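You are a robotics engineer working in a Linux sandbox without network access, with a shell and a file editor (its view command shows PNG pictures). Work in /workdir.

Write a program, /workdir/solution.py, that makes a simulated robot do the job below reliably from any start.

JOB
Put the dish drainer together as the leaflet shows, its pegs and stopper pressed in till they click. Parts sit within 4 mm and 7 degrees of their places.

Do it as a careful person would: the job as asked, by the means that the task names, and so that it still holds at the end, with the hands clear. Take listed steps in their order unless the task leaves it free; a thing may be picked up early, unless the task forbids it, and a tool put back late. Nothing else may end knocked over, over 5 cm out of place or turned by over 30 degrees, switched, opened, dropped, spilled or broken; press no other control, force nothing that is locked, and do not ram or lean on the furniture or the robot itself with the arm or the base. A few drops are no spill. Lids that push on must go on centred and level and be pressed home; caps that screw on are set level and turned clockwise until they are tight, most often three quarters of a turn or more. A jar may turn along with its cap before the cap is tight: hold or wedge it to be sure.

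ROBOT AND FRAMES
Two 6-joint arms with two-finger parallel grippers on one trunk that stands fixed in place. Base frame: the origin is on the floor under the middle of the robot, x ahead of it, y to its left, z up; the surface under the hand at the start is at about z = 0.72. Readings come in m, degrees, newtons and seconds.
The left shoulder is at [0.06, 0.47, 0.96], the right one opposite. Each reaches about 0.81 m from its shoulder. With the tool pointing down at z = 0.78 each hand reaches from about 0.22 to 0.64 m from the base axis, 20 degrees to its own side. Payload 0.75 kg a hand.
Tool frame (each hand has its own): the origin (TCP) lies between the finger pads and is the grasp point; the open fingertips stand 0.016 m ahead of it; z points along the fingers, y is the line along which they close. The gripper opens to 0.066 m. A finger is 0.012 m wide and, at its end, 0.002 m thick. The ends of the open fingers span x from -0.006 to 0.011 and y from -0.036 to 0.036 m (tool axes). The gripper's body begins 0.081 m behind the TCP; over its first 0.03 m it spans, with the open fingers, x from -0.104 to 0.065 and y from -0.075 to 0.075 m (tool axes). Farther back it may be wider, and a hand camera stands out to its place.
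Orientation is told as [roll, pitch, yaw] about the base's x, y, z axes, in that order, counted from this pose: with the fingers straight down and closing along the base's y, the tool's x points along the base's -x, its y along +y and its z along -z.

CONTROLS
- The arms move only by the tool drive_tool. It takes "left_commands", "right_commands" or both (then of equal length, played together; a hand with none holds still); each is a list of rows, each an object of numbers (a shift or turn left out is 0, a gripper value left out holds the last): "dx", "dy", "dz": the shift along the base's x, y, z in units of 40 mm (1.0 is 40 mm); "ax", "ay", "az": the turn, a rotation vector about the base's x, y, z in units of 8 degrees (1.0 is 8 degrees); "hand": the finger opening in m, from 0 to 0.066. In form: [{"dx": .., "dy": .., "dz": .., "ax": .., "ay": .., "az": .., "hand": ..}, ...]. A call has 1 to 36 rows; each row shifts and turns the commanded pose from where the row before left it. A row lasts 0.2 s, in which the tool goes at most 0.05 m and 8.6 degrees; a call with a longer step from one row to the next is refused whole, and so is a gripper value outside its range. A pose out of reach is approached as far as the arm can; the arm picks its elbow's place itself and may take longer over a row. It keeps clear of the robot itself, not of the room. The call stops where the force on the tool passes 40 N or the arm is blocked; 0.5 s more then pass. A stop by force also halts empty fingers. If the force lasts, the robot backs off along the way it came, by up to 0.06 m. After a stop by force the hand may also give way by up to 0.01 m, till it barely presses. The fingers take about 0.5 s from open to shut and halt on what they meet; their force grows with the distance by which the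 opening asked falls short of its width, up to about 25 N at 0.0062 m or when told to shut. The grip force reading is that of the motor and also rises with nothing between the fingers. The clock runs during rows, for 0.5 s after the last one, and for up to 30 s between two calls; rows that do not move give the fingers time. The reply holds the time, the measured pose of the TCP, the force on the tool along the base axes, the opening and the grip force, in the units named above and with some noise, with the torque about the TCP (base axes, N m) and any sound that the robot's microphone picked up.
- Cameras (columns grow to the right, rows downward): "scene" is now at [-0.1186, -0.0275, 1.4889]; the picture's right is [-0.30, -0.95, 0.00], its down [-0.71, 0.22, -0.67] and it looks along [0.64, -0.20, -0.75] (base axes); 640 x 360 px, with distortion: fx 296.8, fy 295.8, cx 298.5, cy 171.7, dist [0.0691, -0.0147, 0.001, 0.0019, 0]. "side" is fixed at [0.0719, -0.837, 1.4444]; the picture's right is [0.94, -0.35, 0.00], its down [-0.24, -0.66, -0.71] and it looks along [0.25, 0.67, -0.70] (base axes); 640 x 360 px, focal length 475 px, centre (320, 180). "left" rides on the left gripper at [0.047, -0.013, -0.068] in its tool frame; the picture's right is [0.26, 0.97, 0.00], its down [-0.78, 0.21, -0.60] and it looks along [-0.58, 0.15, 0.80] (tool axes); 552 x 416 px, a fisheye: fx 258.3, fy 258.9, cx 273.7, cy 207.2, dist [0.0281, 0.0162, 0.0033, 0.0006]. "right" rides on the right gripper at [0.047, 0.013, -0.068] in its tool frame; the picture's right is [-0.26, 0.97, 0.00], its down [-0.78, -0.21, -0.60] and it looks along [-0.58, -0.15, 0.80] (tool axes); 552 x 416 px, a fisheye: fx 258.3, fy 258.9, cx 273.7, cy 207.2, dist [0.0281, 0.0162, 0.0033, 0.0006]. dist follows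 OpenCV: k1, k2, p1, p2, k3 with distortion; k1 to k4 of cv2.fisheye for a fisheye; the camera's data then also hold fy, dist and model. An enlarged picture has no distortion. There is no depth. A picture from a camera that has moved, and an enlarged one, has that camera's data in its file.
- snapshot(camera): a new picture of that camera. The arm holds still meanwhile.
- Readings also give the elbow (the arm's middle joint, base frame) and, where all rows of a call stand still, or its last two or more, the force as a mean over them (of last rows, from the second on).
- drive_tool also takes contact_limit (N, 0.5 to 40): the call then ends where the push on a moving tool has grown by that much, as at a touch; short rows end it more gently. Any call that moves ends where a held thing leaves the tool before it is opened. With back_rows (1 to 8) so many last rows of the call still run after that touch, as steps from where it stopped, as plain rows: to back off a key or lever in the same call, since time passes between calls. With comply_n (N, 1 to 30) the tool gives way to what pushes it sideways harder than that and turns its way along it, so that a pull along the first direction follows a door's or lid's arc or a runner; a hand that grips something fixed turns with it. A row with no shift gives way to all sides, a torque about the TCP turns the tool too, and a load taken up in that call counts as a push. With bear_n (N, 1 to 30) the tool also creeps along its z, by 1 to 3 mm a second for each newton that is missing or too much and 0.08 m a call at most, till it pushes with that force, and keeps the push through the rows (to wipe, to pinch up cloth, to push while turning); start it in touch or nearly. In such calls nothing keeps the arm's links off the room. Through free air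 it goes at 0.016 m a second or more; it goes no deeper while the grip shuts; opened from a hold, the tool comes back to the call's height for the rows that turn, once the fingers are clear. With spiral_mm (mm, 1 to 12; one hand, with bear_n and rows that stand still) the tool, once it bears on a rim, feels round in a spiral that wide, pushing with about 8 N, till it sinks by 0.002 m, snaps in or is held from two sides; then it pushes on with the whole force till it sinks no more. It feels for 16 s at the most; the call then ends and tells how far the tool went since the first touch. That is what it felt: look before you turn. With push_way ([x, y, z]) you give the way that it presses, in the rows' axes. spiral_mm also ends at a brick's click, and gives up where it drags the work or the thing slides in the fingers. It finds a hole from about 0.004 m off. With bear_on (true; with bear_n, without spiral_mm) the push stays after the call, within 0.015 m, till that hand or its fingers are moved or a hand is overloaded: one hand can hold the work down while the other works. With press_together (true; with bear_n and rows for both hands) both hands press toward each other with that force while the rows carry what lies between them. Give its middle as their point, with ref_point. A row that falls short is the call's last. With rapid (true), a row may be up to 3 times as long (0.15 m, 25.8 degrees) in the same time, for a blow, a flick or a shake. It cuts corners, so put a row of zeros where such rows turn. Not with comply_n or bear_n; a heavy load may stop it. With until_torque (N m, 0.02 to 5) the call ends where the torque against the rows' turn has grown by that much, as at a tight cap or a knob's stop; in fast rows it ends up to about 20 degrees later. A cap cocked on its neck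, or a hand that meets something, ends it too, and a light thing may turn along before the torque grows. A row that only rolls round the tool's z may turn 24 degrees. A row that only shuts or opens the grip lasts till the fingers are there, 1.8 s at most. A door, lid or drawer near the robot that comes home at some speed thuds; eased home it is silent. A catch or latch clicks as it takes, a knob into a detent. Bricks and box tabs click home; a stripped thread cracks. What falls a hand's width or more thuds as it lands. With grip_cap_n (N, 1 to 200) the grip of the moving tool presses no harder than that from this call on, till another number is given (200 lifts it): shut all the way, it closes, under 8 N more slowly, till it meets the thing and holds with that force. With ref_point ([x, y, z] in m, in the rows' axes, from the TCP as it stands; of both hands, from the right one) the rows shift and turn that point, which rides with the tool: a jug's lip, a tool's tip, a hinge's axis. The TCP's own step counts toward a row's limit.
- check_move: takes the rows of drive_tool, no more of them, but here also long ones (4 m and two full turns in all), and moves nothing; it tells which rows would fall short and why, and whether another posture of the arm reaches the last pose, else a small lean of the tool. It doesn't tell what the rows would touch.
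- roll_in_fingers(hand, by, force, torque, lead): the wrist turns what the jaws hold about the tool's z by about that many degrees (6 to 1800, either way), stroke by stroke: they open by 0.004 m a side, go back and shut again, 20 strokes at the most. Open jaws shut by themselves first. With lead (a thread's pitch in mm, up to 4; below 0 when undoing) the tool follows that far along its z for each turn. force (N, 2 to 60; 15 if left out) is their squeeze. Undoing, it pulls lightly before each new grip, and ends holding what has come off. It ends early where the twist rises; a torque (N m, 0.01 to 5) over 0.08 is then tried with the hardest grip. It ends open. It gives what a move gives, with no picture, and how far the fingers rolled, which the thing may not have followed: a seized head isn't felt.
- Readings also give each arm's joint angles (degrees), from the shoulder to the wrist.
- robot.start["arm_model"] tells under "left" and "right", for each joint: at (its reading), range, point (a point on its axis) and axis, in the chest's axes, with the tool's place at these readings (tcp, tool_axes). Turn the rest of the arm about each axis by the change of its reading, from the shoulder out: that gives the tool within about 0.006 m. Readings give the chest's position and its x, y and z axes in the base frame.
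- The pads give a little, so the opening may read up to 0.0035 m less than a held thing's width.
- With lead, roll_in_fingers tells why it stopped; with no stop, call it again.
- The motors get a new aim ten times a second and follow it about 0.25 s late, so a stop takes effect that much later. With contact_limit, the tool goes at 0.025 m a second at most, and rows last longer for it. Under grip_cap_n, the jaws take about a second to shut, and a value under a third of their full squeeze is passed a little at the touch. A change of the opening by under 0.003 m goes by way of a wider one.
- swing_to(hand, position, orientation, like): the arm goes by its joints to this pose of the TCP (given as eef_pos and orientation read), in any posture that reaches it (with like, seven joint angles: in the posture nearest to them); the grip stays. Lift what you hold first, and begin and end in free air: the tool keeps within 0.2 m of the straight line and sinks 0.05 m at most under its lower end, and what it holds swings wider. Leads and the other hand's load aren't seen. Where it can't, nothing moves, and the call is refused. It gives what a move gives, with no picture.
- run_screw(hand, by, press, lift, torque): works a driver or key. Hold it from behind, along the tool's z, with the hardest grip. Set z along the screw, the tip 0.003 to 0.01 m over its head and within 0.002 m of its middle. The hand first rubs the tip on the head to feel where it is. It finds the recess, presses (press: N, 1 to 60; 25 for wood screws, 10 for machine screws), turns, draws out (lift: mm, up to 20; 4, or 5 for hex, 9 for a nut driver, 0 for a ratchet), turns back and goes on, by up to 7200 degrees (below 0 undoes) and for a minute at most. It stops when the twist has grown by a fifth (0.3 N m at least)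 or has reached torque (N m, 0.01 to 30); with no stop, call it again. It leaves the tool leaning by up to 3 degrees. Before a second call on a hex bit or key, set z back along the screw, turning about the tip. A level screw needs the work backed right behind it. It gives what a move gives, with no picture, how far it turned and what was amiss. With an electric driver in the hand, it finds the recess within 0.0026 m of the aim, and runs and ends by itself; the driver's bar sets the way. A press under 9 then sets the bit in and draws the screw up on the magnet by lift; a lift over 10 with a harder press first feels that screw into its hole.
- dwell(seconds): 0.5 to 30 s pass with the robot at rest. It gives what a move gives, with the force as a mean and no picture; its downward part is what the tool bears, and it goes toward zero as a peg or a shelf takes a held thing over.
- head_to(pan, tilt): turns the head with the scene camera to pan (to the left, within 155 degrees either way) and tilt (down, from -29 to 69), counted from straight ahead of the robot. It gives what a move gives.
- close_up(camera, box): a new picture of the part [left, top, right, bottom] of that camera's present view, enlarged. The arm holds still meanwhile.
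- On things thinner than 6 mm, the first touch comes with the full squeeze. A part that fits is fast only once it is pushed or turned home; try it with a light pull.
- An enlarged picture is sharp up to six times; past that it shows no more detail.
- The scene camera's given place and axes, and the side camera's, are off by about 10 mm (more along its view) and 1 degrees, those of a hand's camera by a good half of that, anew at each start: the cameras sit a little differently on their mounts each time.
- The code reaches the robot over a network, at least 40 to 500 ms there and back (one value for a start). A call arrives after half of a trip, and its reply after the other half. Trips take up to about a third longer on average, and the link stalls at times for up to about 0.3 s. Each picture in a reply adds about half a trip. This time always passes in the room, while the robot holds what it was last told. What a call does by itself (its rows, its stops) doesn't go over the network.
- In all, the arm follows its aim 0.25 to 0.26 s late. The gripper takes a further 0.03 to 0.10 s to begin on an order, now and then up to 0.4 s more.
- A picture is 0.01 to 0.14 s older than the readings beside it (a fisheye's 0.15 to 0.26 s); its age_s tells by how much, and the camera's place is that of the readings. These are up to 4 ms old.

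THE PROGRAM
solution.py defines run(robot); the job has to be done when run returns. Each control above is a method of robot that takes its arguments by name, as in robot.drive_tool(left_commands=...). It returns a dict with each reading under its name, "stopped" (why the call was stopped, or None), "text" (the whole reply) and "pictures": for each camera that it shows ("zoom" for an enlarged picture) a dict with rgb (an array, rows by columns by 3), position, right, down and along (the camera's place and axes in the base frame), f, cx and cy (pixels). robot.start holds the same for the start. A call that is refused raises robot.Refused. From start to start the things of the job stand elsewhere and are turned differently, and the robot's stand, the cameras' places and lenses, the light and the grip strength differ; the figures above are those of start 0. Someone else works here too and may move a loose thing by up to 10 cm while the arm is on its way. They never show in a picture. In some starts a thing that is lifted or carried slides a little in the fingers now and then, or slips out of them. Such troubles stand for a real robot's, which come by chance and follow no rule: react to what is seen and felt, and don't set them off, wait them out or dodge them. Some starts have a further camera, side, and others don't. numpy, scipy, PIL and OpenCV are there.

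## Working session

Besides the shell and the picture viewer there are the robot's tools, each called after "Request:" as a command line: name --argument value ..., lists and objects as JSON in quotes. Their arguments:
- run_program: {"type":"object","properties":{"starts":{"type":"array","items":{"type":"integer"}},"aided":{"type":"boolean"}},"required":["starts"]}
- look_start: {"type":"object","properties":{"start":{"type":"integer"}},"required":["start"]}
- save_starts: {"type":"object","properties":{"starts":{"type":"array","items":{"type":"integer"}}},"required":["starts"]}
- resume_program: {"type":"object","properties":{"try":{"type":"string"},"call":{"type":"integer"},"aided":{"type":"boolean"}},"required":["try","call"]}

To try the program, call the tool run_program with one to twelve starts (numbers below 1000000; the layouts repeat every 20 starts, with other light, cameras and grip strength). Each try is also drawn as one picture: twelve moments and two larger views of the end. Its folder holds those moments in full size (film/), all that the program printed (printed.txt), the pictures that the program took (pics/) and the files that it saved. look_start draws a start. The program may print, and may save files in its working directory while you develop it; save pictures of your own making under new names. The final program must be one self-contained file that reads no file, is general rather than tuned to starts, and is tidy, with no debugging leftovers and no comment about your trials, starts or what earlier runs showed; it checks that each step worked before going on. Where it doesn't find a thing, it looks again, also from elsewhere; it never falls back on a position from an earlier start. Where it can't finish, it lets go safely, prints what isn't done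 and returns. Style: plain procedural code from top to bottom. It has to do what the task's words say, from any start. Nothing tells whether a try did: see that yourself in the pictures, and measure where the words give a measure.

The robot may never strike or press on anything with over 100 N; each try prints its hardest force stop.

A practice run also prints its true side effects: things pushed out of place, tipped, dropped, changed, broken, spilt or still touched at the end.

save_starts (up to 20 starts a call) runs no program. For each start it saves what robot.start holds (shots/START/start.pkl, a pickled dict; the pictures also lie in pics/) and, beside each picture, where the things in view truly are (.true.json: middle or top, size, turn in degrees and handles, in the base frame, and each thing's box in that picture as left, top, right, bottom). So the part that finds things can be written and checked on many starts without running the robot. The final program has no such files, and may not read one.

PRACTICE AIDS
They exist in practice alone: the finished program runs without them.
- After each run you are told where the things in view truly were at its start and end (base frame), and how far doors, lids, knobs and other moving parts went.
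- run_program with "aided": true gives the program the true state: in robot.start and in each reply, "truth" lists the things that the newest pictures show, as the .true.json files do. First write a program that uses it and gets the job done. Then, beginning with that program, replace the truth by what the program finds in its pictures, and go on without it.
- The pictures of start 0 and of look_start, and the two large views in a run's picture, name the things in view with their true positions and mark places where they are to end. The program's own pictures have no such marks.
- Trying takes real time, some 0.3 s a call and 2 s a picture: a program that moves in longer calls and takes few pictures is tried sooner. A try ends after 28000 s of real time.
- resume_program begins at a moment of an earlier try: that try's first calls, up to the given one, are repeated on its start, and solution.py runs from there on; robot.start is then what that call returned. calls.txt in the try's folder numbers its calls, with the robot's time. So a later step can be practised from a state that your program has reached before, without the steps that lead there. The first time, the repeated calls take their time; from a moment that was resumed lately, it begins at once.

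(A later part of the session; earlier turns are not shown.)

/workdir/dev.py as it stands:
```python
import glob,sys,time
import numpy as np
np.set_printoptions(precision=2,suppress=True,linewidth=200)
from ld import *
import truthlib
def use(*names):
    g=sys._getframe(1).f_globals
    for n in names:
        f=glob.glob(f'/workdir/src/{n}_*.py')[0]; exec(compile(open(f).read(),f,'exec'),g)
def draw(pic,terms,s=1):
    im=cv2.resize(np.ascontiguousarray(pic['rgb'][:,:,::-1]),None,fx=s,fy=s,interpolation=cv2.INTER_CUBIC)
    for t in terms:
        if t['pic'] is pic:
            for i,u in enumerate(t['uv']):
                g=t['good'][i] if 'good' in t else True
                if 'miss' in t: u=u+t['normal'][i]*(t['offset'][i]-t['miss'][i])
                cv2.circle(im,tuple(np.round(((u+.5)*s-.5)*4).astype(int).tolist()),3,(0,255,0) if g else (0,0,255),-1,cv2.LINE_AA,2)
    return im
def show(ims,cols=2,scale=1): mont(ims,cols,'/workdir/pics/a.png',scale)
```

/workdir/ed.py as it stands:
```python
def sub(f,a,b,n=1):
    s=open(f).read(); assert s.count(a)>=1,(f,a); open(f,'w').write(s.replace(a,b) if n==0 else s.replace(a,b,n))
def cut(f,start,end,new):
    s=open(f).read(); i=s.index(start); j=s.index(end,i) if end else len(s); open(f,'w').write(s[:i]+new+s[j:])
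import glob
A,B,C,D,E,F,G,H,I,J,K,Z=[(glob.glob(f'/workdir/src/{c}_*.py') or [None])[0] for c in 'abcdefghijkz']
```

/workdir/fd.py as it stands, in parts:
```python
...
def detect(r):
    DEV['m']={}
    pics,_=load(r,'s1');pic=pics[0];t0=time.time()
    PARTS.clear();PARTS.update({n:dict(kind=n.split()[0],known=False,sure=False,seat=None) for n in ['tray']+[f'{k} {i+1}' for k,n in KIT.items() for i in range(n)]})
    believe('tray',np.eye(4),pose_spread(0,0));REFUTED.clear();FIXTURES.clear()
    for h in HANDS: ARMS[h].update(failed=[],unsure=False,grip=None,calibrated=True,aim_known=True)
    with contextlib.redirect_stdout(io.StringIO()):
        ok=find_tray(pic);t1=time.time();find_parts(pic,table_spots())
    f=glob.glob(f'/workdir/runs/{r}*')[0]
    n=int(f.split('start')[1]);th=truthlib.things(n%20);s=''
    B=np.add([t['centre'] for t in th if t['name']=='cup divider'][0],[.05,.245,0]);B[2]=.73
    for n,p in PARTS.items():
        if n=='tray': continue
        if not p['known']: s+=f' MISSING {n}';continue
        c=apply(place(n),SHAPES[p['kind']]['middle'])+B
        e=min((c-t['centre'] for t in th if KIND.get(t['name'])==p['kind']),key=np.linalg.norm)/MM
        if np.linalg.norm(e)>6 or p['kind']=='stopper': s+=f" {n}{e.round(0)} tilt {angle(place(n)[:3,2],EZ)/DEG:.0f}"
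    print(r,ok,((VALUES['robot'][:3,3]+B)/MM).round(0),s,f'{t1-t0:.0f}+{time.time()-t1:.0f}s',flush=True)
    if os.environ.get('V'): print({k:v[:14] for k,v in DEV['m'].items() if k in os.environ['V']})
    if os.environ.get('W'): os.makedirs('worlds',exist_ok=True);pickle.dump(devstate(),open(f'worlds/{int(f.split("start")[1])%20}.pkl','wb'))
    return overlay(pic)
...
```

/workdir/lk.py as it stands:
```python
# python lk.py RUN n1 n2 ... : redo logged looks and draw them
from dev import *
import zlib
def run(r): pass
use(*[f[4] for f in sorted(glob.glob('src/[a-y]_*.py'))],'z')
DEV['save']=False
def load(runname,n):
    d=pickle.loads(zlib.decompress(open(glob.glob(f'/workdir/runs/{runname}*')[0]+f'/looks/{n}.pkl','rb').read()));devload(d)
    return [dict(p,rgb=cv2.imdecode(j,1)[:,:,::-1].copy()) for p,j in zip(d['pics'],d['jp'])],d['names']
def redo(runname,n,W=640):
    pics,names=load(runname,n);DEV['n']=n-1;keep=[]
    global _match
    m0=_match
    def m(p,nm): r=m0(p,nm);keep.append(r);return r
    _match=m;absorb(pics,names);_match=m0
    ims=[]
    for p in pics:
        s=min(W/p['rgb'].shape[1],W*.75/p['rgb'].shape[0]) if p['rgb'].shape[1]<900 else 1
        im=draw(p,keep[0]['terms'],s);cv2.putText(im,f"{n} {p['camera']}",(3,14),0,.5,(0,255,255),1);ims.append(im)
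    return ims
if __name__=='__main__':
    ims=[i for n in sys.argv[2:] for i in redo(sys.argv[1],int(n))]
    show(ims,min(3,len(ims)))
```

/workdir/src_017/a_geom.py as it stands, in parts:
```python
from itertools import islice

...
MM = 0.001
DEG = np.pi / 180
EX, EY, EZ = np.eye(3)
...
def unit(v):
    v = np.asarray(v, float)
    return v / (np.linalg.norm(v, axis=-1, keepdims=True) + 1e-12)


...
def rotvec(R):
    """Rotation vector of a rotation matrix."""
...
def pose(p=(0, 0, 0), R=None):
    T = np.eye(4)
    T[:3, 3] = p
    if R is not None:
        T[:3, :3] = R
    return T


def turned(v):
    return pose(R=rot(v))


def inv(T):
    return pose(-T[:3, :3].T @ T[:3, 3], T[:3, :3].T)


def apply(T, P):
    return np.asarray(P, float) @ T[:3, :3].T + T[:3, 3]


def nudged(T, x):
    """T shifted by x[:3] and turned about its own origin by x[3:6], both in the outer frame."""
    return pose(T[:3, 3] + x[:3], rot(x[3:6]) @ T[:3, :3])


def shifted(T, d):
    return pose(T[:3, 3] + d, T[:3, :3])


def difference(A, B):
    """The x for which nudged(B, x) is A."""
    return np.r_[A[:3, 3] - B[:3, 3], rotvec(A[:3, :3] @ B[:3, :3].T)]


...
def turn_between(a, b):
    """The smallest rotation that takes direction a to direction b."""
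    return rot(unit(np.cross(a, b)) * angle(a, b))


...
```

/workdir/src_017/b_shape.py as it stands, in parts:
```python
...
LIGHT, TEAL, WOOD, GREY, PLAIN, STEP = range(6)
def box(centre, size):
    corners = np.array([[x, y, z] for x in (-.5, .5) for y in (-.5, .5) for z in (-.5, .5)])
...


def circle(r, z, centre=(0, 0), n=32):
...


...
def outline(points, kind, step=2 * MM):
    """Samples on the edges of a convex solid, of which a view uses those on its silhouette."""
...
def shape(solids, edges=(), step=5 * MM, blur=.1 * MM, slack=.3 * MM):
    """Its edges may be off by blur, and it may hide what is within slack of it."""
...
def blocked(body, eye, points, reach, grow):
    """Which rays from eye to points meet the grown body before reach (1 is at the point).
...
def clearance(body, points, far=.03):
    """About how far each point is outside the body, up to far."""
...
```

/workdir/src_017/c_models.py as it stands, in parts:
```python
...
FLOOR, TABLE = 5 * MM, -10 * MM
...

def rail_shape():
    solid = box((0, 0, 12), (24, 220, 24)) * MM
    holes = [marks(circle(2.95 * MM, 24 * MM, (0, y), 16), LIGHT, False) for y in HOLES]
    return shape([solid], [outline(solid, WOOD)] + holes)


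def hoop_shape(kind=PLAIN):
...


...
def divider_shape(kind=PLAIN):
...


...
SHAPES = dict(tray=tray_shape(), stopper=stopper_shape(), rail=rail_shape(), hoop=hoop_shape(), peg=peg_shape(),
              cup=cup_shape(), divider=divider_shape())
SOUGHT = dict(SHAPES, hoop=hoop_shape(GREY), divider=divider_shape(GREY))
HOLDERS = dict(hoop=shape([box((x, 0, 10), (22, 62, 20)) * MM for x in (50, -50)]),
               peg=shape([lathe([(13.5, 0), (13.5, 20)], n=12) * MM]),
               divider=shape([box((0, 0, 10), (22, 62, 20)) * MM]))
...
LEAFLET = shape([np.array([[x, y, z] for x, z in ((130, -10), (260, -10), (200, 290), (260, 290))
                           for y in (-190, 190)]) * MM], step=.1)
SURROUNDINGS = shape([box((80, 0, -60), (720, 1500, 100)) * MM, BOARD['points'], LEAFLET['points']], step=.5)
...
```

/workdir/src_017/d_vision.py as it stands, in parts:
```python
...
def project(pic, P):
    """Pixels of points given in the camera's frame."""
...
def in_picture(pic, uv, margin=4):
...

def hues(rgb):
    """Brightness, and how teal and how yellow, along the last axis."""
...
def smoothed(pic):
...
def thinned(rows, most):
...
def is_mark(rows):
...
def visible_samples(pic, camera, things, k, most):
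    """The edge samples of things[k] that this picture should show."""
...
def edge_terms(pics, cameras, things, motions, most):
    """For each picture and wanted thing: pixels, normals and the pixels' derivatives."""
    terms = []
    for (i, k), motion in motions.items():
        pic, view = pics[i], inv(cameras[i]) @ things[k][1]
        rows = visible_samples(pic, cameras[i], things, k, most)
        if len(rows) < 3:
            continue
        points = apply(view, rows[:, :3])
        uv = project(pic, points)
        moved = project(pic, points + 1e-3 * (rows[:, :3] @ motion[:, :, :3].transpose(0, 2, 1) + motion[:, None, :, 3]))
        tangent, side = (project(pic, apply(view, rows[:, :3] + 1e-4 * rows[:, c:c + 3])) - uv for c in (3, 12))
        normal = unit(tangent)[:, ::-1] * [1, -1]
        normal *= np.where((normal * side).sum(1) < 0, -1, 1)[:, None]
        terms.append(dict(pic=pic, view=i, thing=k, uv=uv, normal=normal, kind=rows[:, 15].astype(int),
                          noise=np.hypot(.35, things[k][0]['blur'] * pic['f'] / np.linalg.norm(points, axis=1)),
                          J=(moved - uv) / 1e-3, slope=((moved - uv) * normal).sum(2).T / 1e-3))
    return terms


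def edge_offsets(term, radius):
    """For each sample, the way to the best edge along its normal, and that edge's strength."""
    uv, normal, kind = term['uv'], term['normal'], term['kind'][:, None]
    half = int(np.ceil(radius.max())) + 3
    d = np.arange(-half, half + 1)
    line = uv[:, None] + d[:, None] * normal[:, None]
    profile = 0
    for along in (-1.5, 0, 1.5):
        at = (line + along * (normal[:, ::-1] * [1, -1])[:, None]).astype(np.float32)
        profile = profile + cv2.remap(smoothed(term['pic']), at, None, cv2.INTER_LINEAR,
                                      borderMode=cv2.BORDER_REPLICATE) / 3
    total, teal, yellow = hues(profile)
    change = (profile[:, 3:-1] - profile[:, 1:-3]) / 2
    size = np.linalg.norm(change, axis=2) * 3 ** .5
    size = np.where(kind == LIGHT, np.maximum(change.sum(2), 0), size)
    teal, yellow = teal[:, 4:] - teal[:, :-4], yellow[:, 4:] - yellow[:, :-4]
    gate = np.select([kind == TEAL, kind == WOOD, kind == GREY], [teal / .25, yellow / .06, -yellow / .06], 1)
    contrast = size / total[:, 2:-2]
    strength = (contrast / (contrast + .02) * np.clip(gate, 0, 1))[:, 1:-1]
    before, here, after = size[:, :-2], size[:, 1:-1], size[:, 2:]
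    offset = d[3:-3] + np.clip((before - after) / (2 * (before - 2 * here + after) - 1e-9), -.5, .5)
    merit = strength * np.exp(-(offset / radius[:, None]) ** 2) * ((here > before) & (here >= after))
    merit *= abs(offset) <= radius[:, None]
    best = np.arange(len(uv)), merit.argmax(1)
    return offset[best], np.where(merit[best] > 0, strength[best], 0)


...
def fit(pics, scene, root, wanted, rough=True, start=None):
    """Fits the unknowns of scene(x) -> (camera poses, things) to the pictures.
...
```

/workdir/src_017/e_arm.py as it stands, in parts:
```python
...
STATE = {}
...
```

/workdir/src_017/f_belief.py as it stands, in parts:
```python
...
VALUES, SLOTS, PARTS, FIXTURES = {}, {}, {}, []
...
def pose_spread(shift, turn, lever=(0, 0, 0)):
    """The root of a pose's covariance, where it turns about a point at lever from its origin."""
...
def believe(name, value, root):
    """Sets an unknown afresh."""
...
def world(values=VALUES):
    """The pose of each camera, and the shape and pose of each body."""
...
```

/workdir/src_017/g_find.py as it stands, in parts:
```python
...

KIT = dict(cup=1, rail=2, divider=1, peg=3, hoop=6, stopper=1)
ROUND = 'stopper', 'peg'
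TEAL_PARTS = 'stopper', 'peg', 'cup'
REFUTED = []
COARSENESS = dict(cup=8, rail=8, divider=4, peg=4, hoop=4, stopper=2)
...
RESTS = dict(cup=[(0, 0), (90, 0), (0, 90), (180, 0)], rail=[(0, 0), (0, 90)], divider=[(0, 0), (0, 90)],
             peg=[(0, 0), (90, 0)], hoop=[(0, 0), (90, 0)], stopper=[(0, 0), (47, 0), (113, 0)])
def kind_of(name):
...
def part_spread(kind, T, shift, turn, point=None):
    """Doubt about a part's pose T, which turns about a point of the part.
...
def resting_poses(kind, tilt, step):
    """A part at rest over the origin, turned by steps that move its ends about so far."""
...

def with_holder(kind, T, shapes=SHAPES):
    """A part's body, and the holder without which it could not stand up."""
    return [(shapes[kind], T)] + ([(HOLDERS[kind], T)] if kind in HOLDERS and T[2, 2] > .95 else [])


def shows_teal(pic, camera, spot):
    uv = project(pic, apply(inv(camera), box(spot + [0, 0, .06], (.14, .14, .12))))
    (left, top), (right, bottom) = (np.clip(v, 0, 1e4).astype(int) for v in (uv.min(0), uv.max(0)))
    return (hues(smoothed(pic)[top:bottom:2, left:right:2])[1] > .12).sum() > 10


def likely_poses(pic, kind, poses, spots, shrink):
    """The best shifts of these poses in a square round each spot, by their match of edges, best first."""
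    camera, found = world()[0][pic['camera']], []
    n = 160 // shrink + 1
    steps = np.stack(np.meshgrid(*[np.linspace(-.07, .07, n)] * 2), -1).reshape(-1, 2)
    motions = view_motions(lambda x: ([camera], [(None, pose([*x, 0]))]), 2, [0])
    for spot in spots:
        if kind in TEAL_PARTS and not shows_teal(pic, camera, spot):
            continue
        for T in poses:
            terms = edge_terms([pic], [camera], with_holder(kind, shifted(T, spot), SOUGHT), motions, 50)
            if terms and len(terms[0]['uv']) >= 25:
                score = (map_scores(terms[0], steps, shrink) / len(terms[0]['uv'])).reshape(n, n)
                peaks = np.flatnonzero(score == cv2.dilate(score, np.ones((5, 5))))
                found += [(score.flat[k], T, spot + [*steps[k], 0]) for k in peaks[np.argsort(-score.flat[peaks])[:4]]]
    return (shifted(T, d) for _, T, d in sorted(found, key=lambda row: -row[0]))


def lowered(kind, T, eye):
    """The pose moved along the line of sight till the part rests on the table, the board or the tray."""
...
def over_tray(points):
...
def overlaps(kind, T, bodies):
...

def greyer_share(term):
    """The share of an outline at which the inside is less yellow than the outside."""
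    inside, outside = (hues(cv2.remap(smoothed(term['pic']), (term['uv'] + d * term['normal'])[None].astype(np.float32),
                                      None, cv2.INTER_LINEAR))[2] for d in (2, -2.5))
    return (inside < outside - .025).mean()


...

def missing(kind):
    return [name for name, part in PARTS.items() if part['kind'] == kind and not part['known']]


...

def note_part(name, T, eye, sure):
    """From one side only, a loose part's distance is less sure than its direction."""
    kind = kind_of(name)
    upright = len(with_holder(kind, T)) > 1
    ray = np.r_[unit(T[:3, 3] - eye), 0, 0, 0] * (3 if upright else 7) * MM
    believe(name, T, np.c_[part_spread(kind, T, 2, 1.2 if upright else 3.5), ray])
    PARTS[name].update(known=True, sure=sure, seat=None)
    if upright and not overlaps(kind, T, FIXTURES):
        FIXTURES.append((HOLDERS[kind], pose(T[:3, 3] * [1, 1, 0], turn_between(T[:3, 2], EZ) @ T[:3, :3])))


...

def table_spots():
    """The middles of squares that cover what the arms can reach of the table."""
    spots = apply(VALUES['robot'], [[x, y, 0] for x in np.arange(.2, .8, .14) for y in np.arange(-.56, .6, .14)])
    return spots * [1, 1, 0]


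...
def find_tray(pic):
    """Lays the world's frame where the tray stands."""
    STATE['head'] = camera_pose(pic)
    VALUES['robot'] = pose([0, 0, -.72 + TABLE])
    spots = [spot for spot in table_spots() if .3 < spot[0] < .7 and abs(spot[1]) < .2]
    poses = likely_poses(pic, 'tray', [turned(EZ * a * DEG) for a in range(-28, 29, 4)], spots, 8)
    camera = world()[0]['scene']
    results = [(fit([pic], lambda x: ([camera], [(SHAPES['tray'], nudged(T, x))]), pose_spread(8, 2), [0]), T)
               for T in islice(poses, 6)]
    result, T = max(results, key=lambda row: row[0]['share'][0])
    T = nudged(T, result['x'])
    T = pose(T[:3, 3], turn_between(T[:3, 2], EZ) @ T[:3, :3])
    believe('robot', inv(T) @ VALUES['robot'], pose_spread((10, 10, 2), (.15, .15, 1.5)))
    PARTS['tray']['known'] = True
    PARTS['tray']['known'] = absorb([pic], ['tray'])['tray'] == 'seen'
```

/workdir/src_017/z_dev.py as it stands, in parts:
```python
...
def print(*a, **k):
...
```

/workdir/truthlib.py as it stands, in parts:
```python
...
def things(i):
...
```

```bash
cd /workdir; cat > cr.py <<'E'
from lk import *
ims=[]
for r in ['017_start200','017_start201','016_start114','016_start109','016_start103','016_start110']:
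    pics,_=load(r,'s1');pic=pics[0]
    PARTS.clear();PARTS.update({'tray':dict(kind='tray',known=False,sure=False,seat=None)});believe('tray',np.eye(4),pose_spread(0,0))
    find_tray(pic);cam=world()[0]['scene']
    row=[]
    for c,w in (([-.04,-.33,.04],(420,330)),([0,.28,.04],(260,330))):
        u=project(pic,apply(inv(cam),c)).astype(int)
        row.append(pic['rgb'][u[1]-w[1]//2:u[1]+w[1]//2,u[0]-w[0]//2:u[0]+w[0]//2,::-1])
    ims.append(np.hstack(row))
show(ims,2)
E
OMP_NUM_THREADS=1 python cr.py
```

```text
[0 0s] L1 s:tray=350/350 odd 0.5   0.1s
[0 0s] L2 s:tray=314/350 odd 0.7   0.1s
[0 0s] L3 s:tray=345/350 odd 0.6   0.1s
[0 0s] L4 s:tray=337/350 odd 1.1   0.1s
[0 0s] L5 s:tray=346/350 odd 0.7   0.1s
[0 0s] L6 s:tray=350/350 odd 1.6   0.1s
```

View /workdir/pics/a.png

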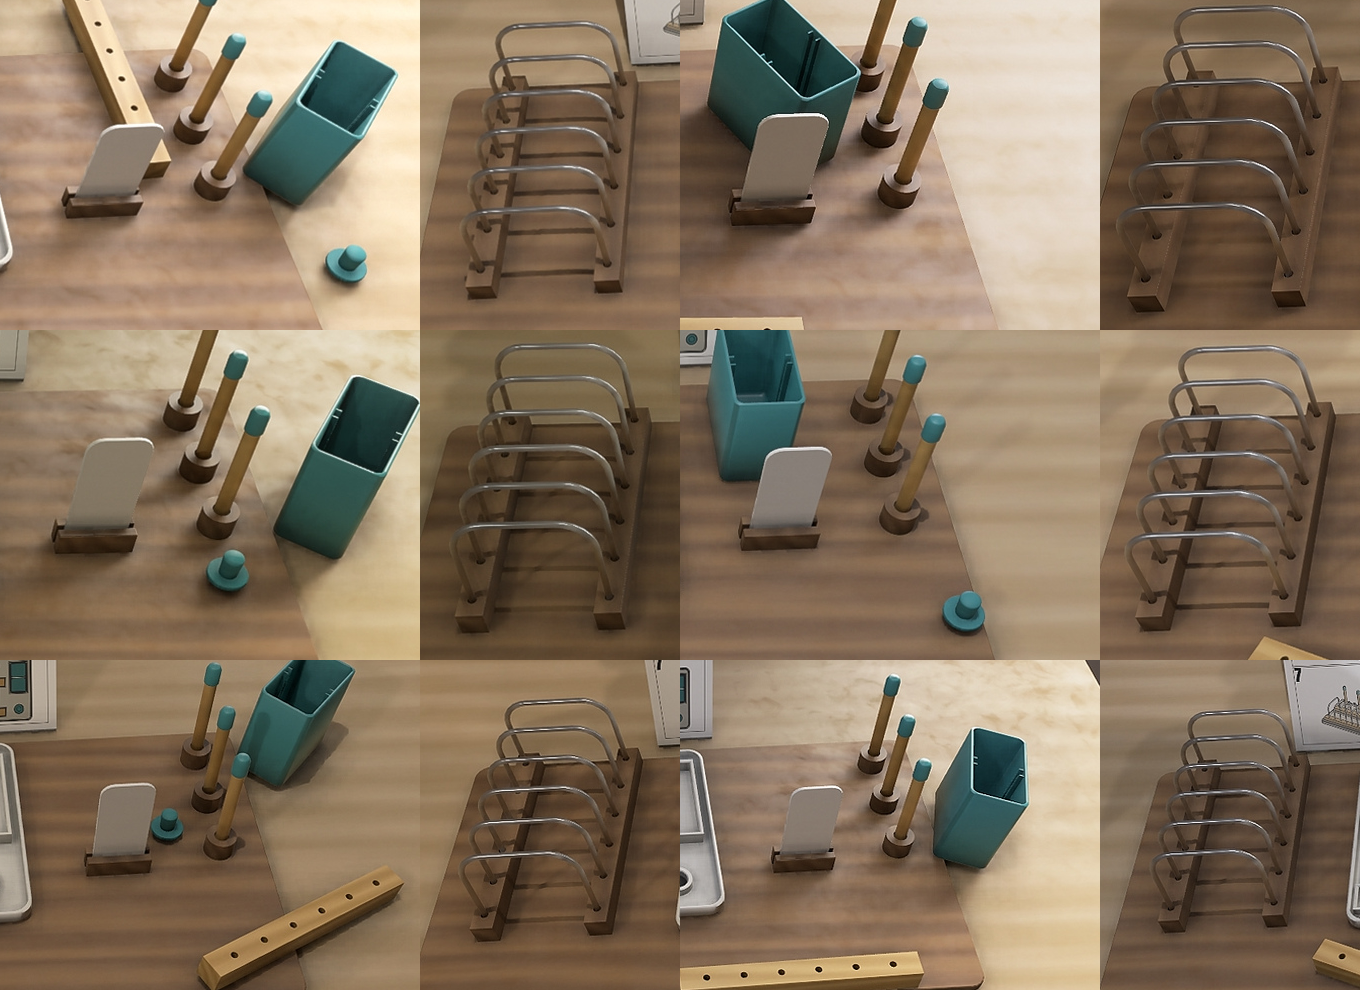

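```bash
cd /workdir; cat > cr.py <<'E'
from lk import *
KIND={'bamboo rail':'rail','plate hoop':'hoop','glass peg':'peg','cup divider':'divider','cutlery cup':'cup','drain stopper':'stopper'}
ims=[]
for r in ['017_start200','017_start201','016_start114','016_start109','016_start103','016_start110']:
    pics,_=load(r,'s1');pic=pics[0]
    PARTS.clear();PARTS.update({'tray':dict(kind='tray',known=False,sure=False,seat=None)});believe('tray',np.eye(4),pose_spread(0,0))
    find_tray(pic);cam=world()[0]['scene']
    def col(p):
        u=project(pic,apply(inv(cam),p)).astype(int);return smoothed(pic)[u[1],u[0]]
    white=col([-.03,0,.005]);print(r,white)
    im=smoothed(pic)/white*200
    sat=(im.max(2)-im.min(2))/(im.max(2)+10)
    row=[]
    for c,w in (([-.04,-.33,.04],(420,330)),([0,.28,.04],(260,330))):
        u=project(pic,apply(inv(cam),c)).astype(int)
        row.append(cv2.applyColorMap(np.clip(sat[u[1]-w[1]//2:u[1]+w[1]//2,u[0]-w[0]//2:u[0]+w[0]//2]*400,0,255).astype(np.uint8),cv2.COLORMAP_JET))
    ims.append(np.hstack(row))
show(ims,2)
E
OMP_NUM_THREADS=1 python cr.py | grep -v tray
```

```text
017_start200 [230.15 225.48 214.72]
017_start201 [197.52 190.35 184.85]
016_start114 [174.97 169.94 151.3 ]
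016_start109 [189.46 188.29 184.79]
016_start103 [167.83 158.83 143.83]
016_start110 [177.01 173.01 170.01]
```

View /workdir/pics/a.png

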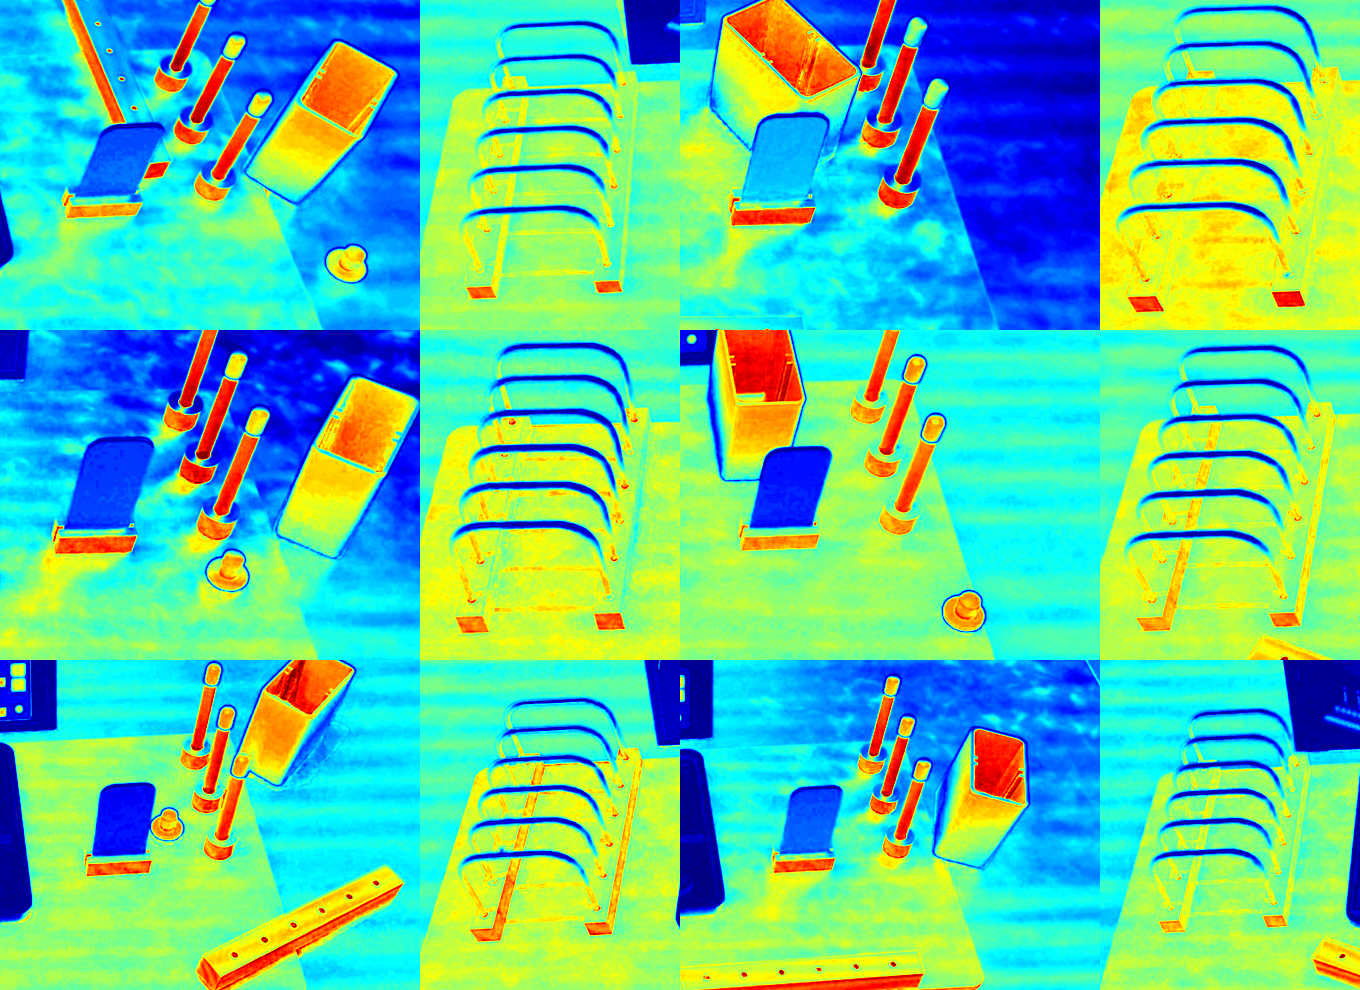

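```bash
cd /workdir; cat > cr.py <<'E'
from lk import *
KIND={'bamboo rail':'rail','plate hoop':'hoop','glass peg':'peg','cup divider':'divider','cutlery cup':'cup','drain stopper':'stopper'}
ims=[]
for r in ['017_start200','017_start201','016_start114','016_start103']:
    pics,_=load(r,'s1');pic=pics[0]
    PARTS.clear();PARTS.update({n:dict(kind=n.split()[0],known=False,sure=False,seat=None) for n in ['tray']+[f'{k} {i+1}' for k,n in KIT.items() for i in range(n)]});believe('tray',np.eye(4),pose_spread(0,0))
    find_tray(pic);cam=world()[0]['scene']
    th=truthlib.things(int(r.split('start')[1])%20)
    B=np.add([t['centre'] for t in th if t['name']=='cup divider'][0],[.05,.245,0]);B[2]=.73
    for kind,nm in (('stopper','drain stopper'),('cup','cutlery cup')):
        t=[t for t in th if t['name']==nm][0];c=np.array(t['centre'])-B
        best=None
        for T in resting_poses(kind,(0,0),.012):
            T=shifted(T,c-apply(T,SHAPES[kind]['middle']))
            res=fit([pic],lambda x:([cam],[(SHAPES[kind],nudged(T,x))]),part_spread(kind,T,4,7),[0])
            if best is None or res['share'][0]>best['share'][0]: best=res
        print(r,kind,best['good'],best['seen'],best['x'][:3]/MM,best['x'][3:]/DEG)
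        u=project(pic,apply(inv(cam),c));w=35 if kind=='stopper' else 115;s=175/w
        im=draw(pic,[],1)[int(u[1])-w:int(u[1])+w,int(u[0])-w:int(u[0])+w];im=cv2.resize(im,None,fx=s,fy=s,interpolation=cv2.INTER_CUBIC)
        tt=best['terms'][0]
        for i,v in enumerate(tt['uv']):
            v=v+tt['normal'][i]*(tt['offset'][i]-tt['miss'][i])
            cv2.circle(im,tuple((((v-[int(u[0])-w,int(u[1])-w]+.5)*s-.5)*4).round().astype(int).tolist()),5,(0,255,0) if tt['good'][i] else (0,0,255) if tt['strength'][i]>.25 else (255,0,255),-1,cv2.LINE_AA,2)
        ims.append(im)
show(ims,4)
E
OMP_NUM_THREADS=1 python cr.py | grep -v tray
```

```text
017_start200 stopper [74] [105] [-0.64  1.09  1.33] [-0.98 -0.83  0.  ]
017_start200 cup [272] [350] [-0.32  5.96  1.36] [ 6.39 -0.66  6.2 ]
017_start201 stopper [71] [102] [-0.76  0.4   1.35] [-0.26 -0.62  0.  ]
017_start201 cup [243] [350] [-1.28  0.73  2.64] [ 0.11 -0.63 -6.97]
016_start114 stopper [89] [125] [ 1.03 -0.15 -0.45] [-0.05  0.17  0.  ]
016_start114 cup [316] [350] [-0.61  1.05  1.68] [-0.15 -0.43 24.8 ]
016_start103 stopper [96] [123] [ 0.97 -0.04  0.51] [0.89 2.87 0.  ]
016_start103 cup [232] [350] [-0.09  4.49  1.55] [ 5.31 -1.35 17.62]
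```

View /workdir/pics/a.png

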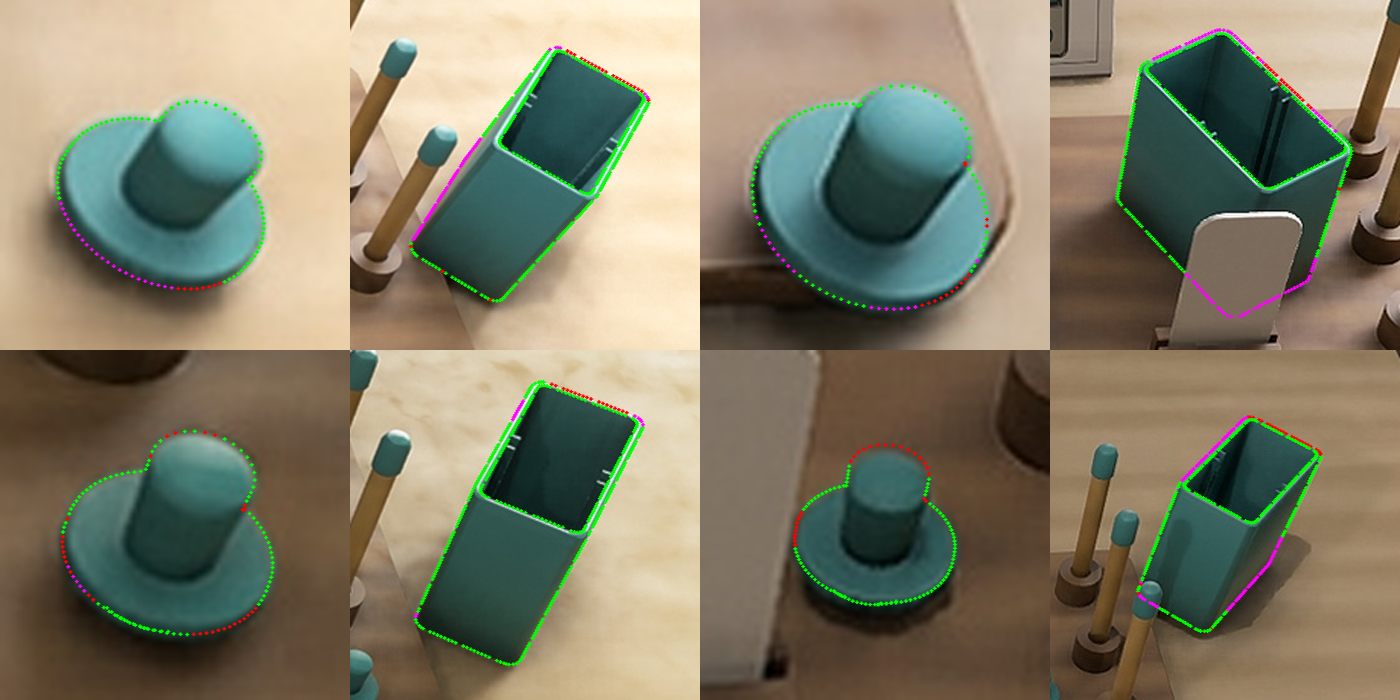

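```bash
cd /workdir; python - <<'E'
from ed import *
# shapes
sub(C,"""def rail_shape():
    solid = box((0, 0, 12), (24, 220, 24)) * MM""","""def rail_shape(kind=WOOD):
    solid = box((0, 0, 12), (24, 220, 24)) * MM""")
sub(C,"shape([solid], [outline(solid, WOOD)] + holes)","shape([solid], [outline(solid, kind)] + holes)")
sub(C,"SOUGHT = dict(SHAPES, hoop=hoop_shape(GREY), divider=divider_shape(GREY))",
"""SOUGHT = dict({kind: [body] for kind, body in SHAPES.items()}, hoop=[hoop_shape(GREY), SHAPES['hoop']],
              divider=[divider_shape(GREY), SHAPES['divider']], rail=[SHAPES['rail'], rail_shape(PLAIN)])""")
sub(D,"""    gate = np.select([kind == TEAL, kind == WOOD, kind == GREY], [teal / .25, yellow / .06, -yellow / .06], 1)""",
"""    gate = np.select([kind == TEAL, kind == WOOD], [teal / .25, np.maximum(yellow / .06, .5)], 1)""")
sub(D,"uv=uv, normal=normal, kind=rows[:, 15].astype(int),","rows=rows, uv=uv, normal=normal, kind=rows[:, 15].astype(int),")
sub(G,"KIT = dict(cup=1, rail=2, divider=1, peg=3, hoop=6, stopper=1)","KIT = dict(peg=3, divider=1, cup=1, hoop=6, rail=2, stopper=1)")
sub(G,"REFUTED = []","REFUTED = {kind: [] for kind in KIT}")
cut(G,"def with_holder","def shows_teal",'''def with_holder(kind, T, body=None):
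    """A part's body, and the holder without which it could not stand up."""
    return [(body or SHAPES[kind], T)] + ([(HOLDERS[kind], T)] if kind in HOLDERS and T[2, 2] > .95 else [])


''')
sub(G,"def likely_poses(pic, kind, poses, spots, shrink):","def likely_poses(pic, kind, body, poses, spots, shrink):")
sub(G,"with_holder(kind, shifted(T, spot), SOUGHT)","with_holder(kind, shifted(T, spot), body)")
sub(G,"likely_poses(pic, 'tray', [turned","likely_poses(pic, 'tray', None, [turned")
cut(G,"def greyer_share","def missing",'''def hues_at(pic, uv):
    return hues(cv2.remap(smoothed(pic), uv[None].astype(np.float32), None, cv2.INTER_LINEAR)[0])


def colour_share(pic, camera, kind, T, others):
    """The share of a part's visible surface that has the colour of its kind."""
    body = SHAPES[kind]
    points = apply(T, thinned(body['cloud'], 100) * .9 + body['middle'] * .1)
    points = points[in_picture(pic, project(pic, apply(inv(camera), points)))]
    for other, U in others:
        points = points[~blocked(other, apply(inv(U), camera[:3, 3]), apply(inv(U), points), .98, 0)]
    if len(points) < 15:
        return 0
    _, teal, yellow = hues_at(pic, project(pic, apply(inv(camera), points)))
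    yellow = yellow - STATE['white']
    fits = dict(cup=teal > .08, stopper=teal > .08, divider=(teal < .08) & (yellow < .22), rail=yellow > .07)
    return np.mean(fits.get(kind, 1))


def contrast_share(kind, T, term):
    """How well what shows in and round an outline tells this kind of part from others."""
    marked = is_mark(term['rows'])
    inside, outside = (hues_at(term['pic'], term['uv'] + d * term['normal']) for d in (2, -3))
    if kind == 'hoop':
        level = abs(term['rows'][:, 3:6] @ T[2, :3]) < .6
        apart = inside[0] < .9 * outside[0] if over_tray(T[None, :3, 3]) else inside[2] < outside[2] - .025
        return apart[level].sum() / max(level.sum(), 1)
    if kind == 'rail':
        return term['good'][marked].mean() if marked.sum() > 12 else .5
    return (outside[1][~marked] < .08).mean() if kind in TEAL_PARTS else term['good'].mean()


def tried_pose(pic, kind, T):
    """How well a part fits the picture near this pose, and its fitted pose; no merit at all where it can't be."""
    cameras, bodies = world()
    camera, own, others = cameras[pic['camera']], with_holder(kind, T), [*bodies.values(), (LEAFLET, np.eye(4))]
    below = apply(T, SHAPES[kind]['middle']) * [1, 1, 0] + [0, 0, 2 * TABLE]
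    if (len(own) > 1 and (over_tray(apply(T, own[1][0]['points'])) or T[2, 3] < TABLE / 2)
            or clearance(SURROUNDINGS, below[None])[0] > 0 or colour_share(pic, camera, kind, T, own[1:] + others) < .55
            or overlaps(kind, T, others) or len(visible_samples(pic, camera, own + others, 0, 100)) < 35):
        return 0, T
    root = part_spread(kind, T, 4, (1, 1, 4) if len(own) > 1 else 7)
    root[2] *= .1 if len(own) > 1 else .5
    result = fit([pic], lambda x: ([camera], with_holder(kind, nudged(T, x)) + others), root, [0])
    if not result['terms']:
        return 0, T
    T = nudged(T, result['x'])
    colours = colour_share(pic, camera, kind, T, with_holder(kind, T)[1:] + others)
    edges = result['share'][0] * min(1, result['good'][0] / 40)
    return max(np.sqrt(edges * colours * contrast_share(kind, T, result['terms'][0])), .01), T


''')
cut(G,"def note_part","def table_spots",'''def note_part(name, T, pic):
    """From one side only, a loose part's distance is less sure than its direction."""
    kind = kind_of(name)
    upright = len(with_holder(kind, T)) > 1
    ray = np.r_[unit(T[:3, 3] - world()[0][pic['camera']][:3, 3]), 0, 0, 0] * (3 if upright else 7) * MM
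    shift = 2 if pic['camera'] == 'scene' else 5
    believe(name, T, np.c_[part_spread(kind, T, shift, 1.2 if upright else 3.5), ray])
    PARTS[name].update(known=True, seat=None)
    if upright and not overlaps(kind, T, FIXTURES):
        FIXTURES.append((HOLDERS[kind], pose(T[:3, 3] * [1, 1, 0], turn_between(T[:3, 2], EZ) @ T[:3, :3])))


def count_near(kind, T, poses):
    """How many of these poses look nearly the same as T."""
    body = SHAPES[kind]
    points = box(body['middle'], (0, 0, .06) if kind in ROUND else .06)
    both = apply(T, points), apply(T @ turned(EZ * np.pi), points)
    return sum(min(np.linalg.norm(p - apply(U, points), axis=1).max() for p in both) < 12 * MM for U in poses)


def find_kind(pic, kind, tilts, spots):
    """Looks round these spots for the parts of one kind whose place isn't known.

    A clear match is taken at once, and of the others the best. One that a closer look has refuted counts for less."""
    shrink, eye, doubtful, tried = COARSENESS[kind], world()[0][pic['camera']][:3, 3], [], []
    for body, tilt in product(SOUGHT[kind], tilts):
        count = 0
        poses = resting_poses(kind, tilt, 1.5 * shrink * MM) if missing(kind) else []
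        for T in islice(likely_poses(pic, kind, body, poses, spots, shrink), 400):
            if not missing(kind) or count >= 10 + 2 * len(missing(kind)):
                break
            T = lowered(kind, T, eye)
            if not any(np.linalg.norm(difference(T, U) * [1, 1, 1, .05, .05, .05]) < 8 * MM for U in tried):
                merit, U = tried_pose(pic, kind, T)
                tried += [T, U]
                count += merit > 0
                rank = merit - .15 * count_near(kind, U, REFUTED[kind])
                if rank > (.95 if kind == 'stopper' else .86):
                    note_part(missing(kind)[0], U, pic)
                elif merit > .66:
                    doubtful.append((rank, U))
    for rank, T in sorted(doubtful, key=lambda row: -row[0]):
        if missing(kind) and rank > .5 and not overlaps(kind, T, world()[1].values()):
            note_part(missing(kind)[0], T, pic)


def find_parts(pic, spots, fallen=False):
    for kind in KIT:
        find_kind(pic, kind, RESTS[kind] if fallen or kind == 'stopper' else RESTS[kind][:1], spots)


''')
sub(G,"""    PARTS['tray']['known'] = True
""","""    floor = project(pic, apply(inv(world()[0]['scene']), box((-.028, 0, FLOOR), (.04, .2, 0))))
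    STATE['white'] = np.median(hues_at(pic, floor)[2])
    PARTS['tray']['known'] = True
""")
sub(A,"from itertools import islice","from itertools import islice, product")
sub('fd.py',"REFUTED.clear();","")
sub('fd.py',"print({k:v[:14] for","print({k:sorted(v)[::-1][:12] for")
E
cat > fda.sh <<'E'
(V=$V OMP_NUM_THREADS=1 python fd.py 017_start200 016_start102 016_start103 016_start107 016_start108 016_start109 > o1.txt 2>&1 &  V=$V OMP_NUM_THREADS=1 python fd.py 017_start201 016_start110 016_start112 016_start114 016_start116 016_start119 > o2.txt 2>&1; wait); cat o1.txt o2.txt | grep -v 'tray=' | tr -d "',"| cut -c1-420
E
V=cup,rail,stopper,divider,hoop,peg bash fda.sh
```

```text
017_start200 None [14.  0. -7.]  divider 1[ 104. -101.    0.] tilt 0 MISSING rail 2 stopper 1[-1.  1.  1.] tilt 1 4+42s
{peg: [98 98 98] divider: [70 70 64 62 59 57 57 56 56 54 53 53] cup: [83 83 80 80 57 52 51 47 43 42 33 32] hoop: [92 92 92 83 82 82 81 80 80 80 77 75] rail: [96 48 34 31 28 25 25 25 24 23 22 21] stopper: [85 81 81 80 80 63 63 63 62 62 62 61]}
016_start102 None [13.  7.  8.]  stopper 1[ 0. -1.  0.] tilt 41 1+32s
{peg: [98 97 94] divider: [97] cup: [86] hoop: [90 89 88 85 83 82 81 80 80 79 78 77] rail: [100 97] stopper: [82 78 78 77 54 52 51 51 50 50 50 49]}
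016_start103 None [-17.   5.  -0.]  cup 1[-9.  4.  8.] tilt 5 stopper 1[ 2. -0.  1.] tilt 3 1+34s
{peg: [97 97 83 71 68 64 58 57 54 48 32 7] divider: [97] cup: [69 68 67 67 59 51 48 35 30 28 25 25] hoop: [90 90 89 85 85 84 84 82 81 81 79 79] rail: [98 93] stopper: [87 74 74 72 71 67 67 64 64 64 63 63]}
016_start107 None [-4.  5.  1.]  stopper 1[ 1. -0. -1.] tilt 127 3+31s
{peg: [97 97 96] divider: [98 40] cup: [82 82 80 77 48 46 44 43 39 36 35 34] hoop: [91 91 89 87 87 86 85 81 81 77 77 76] rail: [100 97] stopper: [88 88 87 87 87 87 56 56 55 55 54 54]}
016_start108 None [ -8. -16.  14.]  stopper 1[ 1. -0. -1.] tilt 52 2+33s
{peg: [98 97 79 66 49 47 47 47 46 17 11] divider: [99] cup: [98] hoop: [93 93 93 92 91 84 82 82 81 81 78 78] rail: [100 99] stopper: [91 91 88 88 87 86 84 74 72 70 67 66]}
016_start109 None [ -7.  -3. -11.]  stopper 1[ 1. -0.  0.] tilt 3 2+33s
{peg: [97 96 93] divider: [98 35 26] cup: [92] hoop: [94 94 93 92 90 82 81 78 77 77 76 75] rail: [99 93] stopper: [93 91 91 80 80 79 79 77 73 70 70 69]}
017_start201 None [-11.  -3. -12.]  divider 1[ 33. -76.   0.] tilt 0 stopper 1[ 0. -0. -1.] tilt 1 4+35s
{peg: [99 98 98] divider: [72 72 70 68 68 66 57 56 51 48 47 47] cup: [69 69 68 63 52 48 47 47 43 40 38 35] hoop: [92 92 91 89 83 80 80 80 80 79 78 76] rail: [100 99] stopper: [85 84 84 83 83 83 82 77 76 75 75 75]}
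016_start110 None [-7.  9.  2.]  stopper 1[ 0.  0. -0.] tilt 112 2+33s
{peg: [99 99 96] divider: [90] cup: [86 84 83 75 65 61 59 50 49] hoop: [87 87 86 85 81 80 78 78 78 71 45 45] rail: [95 95] stopper: [87 84 84 84 63 62 61 61 59 59 58 58]}
016_start112 None [-4.  1. -9.]  stopper 1[ 1. -0.  0.] tilt 46 1+32s
{peg: [98 98 91] divider: [96] cup: [77 77 77 77 60 38 36 35 35 33 29 24] hoop: [92 91 90 88 87 86 85 85 84 83 83 83] rail: [98 97] stopper: [88 87 87 87 86 63 60 59 53 52 52 51]}
016_start114 None [-0.  2. -0.]  stopper 1[1. 0. 0.] tilt 0 1+33s
{peg: [94 94 93] divider: [86 73 69 69 69 65 64 58 57 52 51 50] cup: [92] hoop: [92 90 89 87 85 83 82 82 81 80 79 78] rail: [100 97 32] stopper: [84 76 76 75 75 74 74 74 74 74 74 73]}
016_start116 None [-21.  10.  21.]  stopper 1[ 1. -0. -2.] tilt 50 1+30s
{peg: [98 96 95] divider: [99] cup: [86 86 85 85 70] hoop: [95 93 92 92 88 84 84 84 84 84 83 83] rail: [100 97] stopper: [92 92 92 91 70 64 62 62 59 59 57 56]}
016_start119 None [-5.  7. 10.]  MISSING peg 3 MISSING rail 2 stopper 1[ 2. -1. -1.] tilt 108 1+30s
{peg: [98 70 58 54 45 42 37 28 11 10 8] divider: [99] cup: [88] hoop: [96 95 94 94 89 88 84 84 82 81 81 41] rail: [93 64 64 63 63 55 55 52 50 49 41 37] stopper: [89 86 86 86 74 74 73 70 69 69 69 67]}
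```

```bash
cd /workdir; cat > cr.py <<'E'
from lk import *
def setup(r):
    pics,_=load(r,'s1');pic=pics[0]
    PARTS.clear();PARTS.update({n:dict(kind=n.split()[0],known=False,sure=False,seat=None) for n in ['tray']+[f'{k} {i+1}' for k,n in KIT.items() for i in range(n)]});believe('tray',np.eye(4),pose_spread(0,0));FIXTURES.clear()
    find_tray(pic)
    th=truthlib.things(int(r.split('start')[1])%20)
    B=np.add([t['centre'] for t in th if t['name']=='cup divider'][0],[.05,.245,0]);B[2]=.73
    return pic,th,B
def ranks(pic,kind,c):
    cam=world()[0]['scene'];sh=COARSENESS[kind]
    for body in SOUGHT[kind]:
        out=[]
        for i,T in enumerate(islice(likely_poses(pic,kind,body,resting_poses(kind,(0,0),1.5*sh*MM),table_spots(),sh),3000)):
            T=lowered(kind,T,cam[:3,3])
            if np.linalg.norm((apply(T,SHAPES[kind]['middle'])-c)[:2])<.025:
                m,U=tried_pose(pic,kind,T);out.append((i,round(m,2),round(rotvec(T[:3,:3])[2]/DEG),round(colour_share(pic,cam,kind,T,with_holder(kind,T)[1:]),2)))
                if len(out)>5: break
        print(kind,out)
if __name__=='__main__':
  for r,kind,nm in (('017_start200','divider','cup divider'),('017_start201','divider','cup divider'),('017_start200','rail','bamboo rail'),('016_start119','rail','bamboo rail')):
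    pic,th,B=setup(r)
    for t in th:
        if t['name']==nm: print(r,t['centre']-B,t.get('turn'));ranks(pic,kind,np.array(t['centre'])-B)
E
OMP_NUM_THREADS=1 python cr.py | grep -v tray= | sed 's/np.float64//g'
```

```text
017_start200 [-0.05 -0.24  0.06] None
divider [(18, (0.62), 0, (0.99)), (49, (0.54), 166, (0.97)), (101, (0.75), 14, (0.97)), (170, (0.49), 125, (0.92)), (182, (0.51), 152, (0.96)), (183, (0.5), 152, (0.97))]
divider [(88, (0.68), 0, (0.99)), (164, (0.43), 55, (0.89)), (224, (0.53), 152, (0.85)), (238, (0.5), 166, (0.88)), (248, (0.52), 138, (0.83)), (251, (0.72), 14, (0.97))]
017_start201 [-0.05 -0.24  0.06] None
divider []
divider [(53, (0.87), 0, (0.95)), (80, (0.58), 166, (0.86)), (155, (0.51), 152, (0.87))]
017_start200 [-0.18  0.24  0.01] None
rail [(0, (0.96), 174, (1.0)), (1, (0.25), 0, (1.0)), (5, (0.96), 168, (1.0)), (9, (0.96), 6, (0.99)), (22, (0.3), 12, (0.81)), (471, (0.96), 161, (0.98))]
rail [(0, (0.96), 174, (1.0)), (3, (0.25), 0, (1.0)), (5, (0.96), 168, (1.0)), (10, (0.96), 6, (0.99)), (76, (0.26), 12, (0.91)), (1049, (0.96), 161, (0.98))]
017_start200 [ 0.09 -0.29  0.01] None
rail [(107, (0.24), 99, (0.82)), (113, (0.76), 93, (0.88)), (132, (0.24), 99, (0.84)), (155, (0.76), 106, (0.86)), (161, (0.21), 93, (0.84)), (173, (0.23), 93, (0.84))]
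rail [(171, (0.27), 112, (0.97)), (229, (0.27), 106, (0.86)), (230, (0.76), 93, (0.88)), (235, (0.76), 106, (0.97)), (265, (0.27), 99, (0.82)), (270, (0.29), 93, (0.84))]
016_start119 [-0.19  0.26  0.01] None
rail [(0, (0.67), 0, (1.0)), (6, (0.63), 174, (0.96)), (7, (0.63), 6, (0.9)), (158, (0.63), 168, (0.88)), (179, (0.63), 12, (0.91)), (1377, (0.27), 19, (0.97))]
rail [(0, (0.63), 0, (1.0)), (4, (0.64), 174, (1.0)), (5, (0.62), 6, (0.99)), (93, (0.63), 168, (1.0)), (158, (0.64), 12, (0.98)), (301, (0.17), 168, (1.0))]
016_start119 [-0.18 -0.2   0.01] None
rail [(5, (0.93), 19, (0.98)), (26, (0.34), 0, (1.0)), (50, (0.26), 6, (0.91)), (52, (0.93), 25, (0.83)), (69, (0.93), 12, (1.0)), (177, (0.93), 31, (0.71))]
rail [(10, (0.93), 19, (0.98)), (30, (0.26), 6, (0.99)), (74, (0.34), 0, (1.0)), (199, (0.93), 12, (1.0)), (206, (0.93), 19, (1.0)), (304, (0.93), 25, (0.83))]
```

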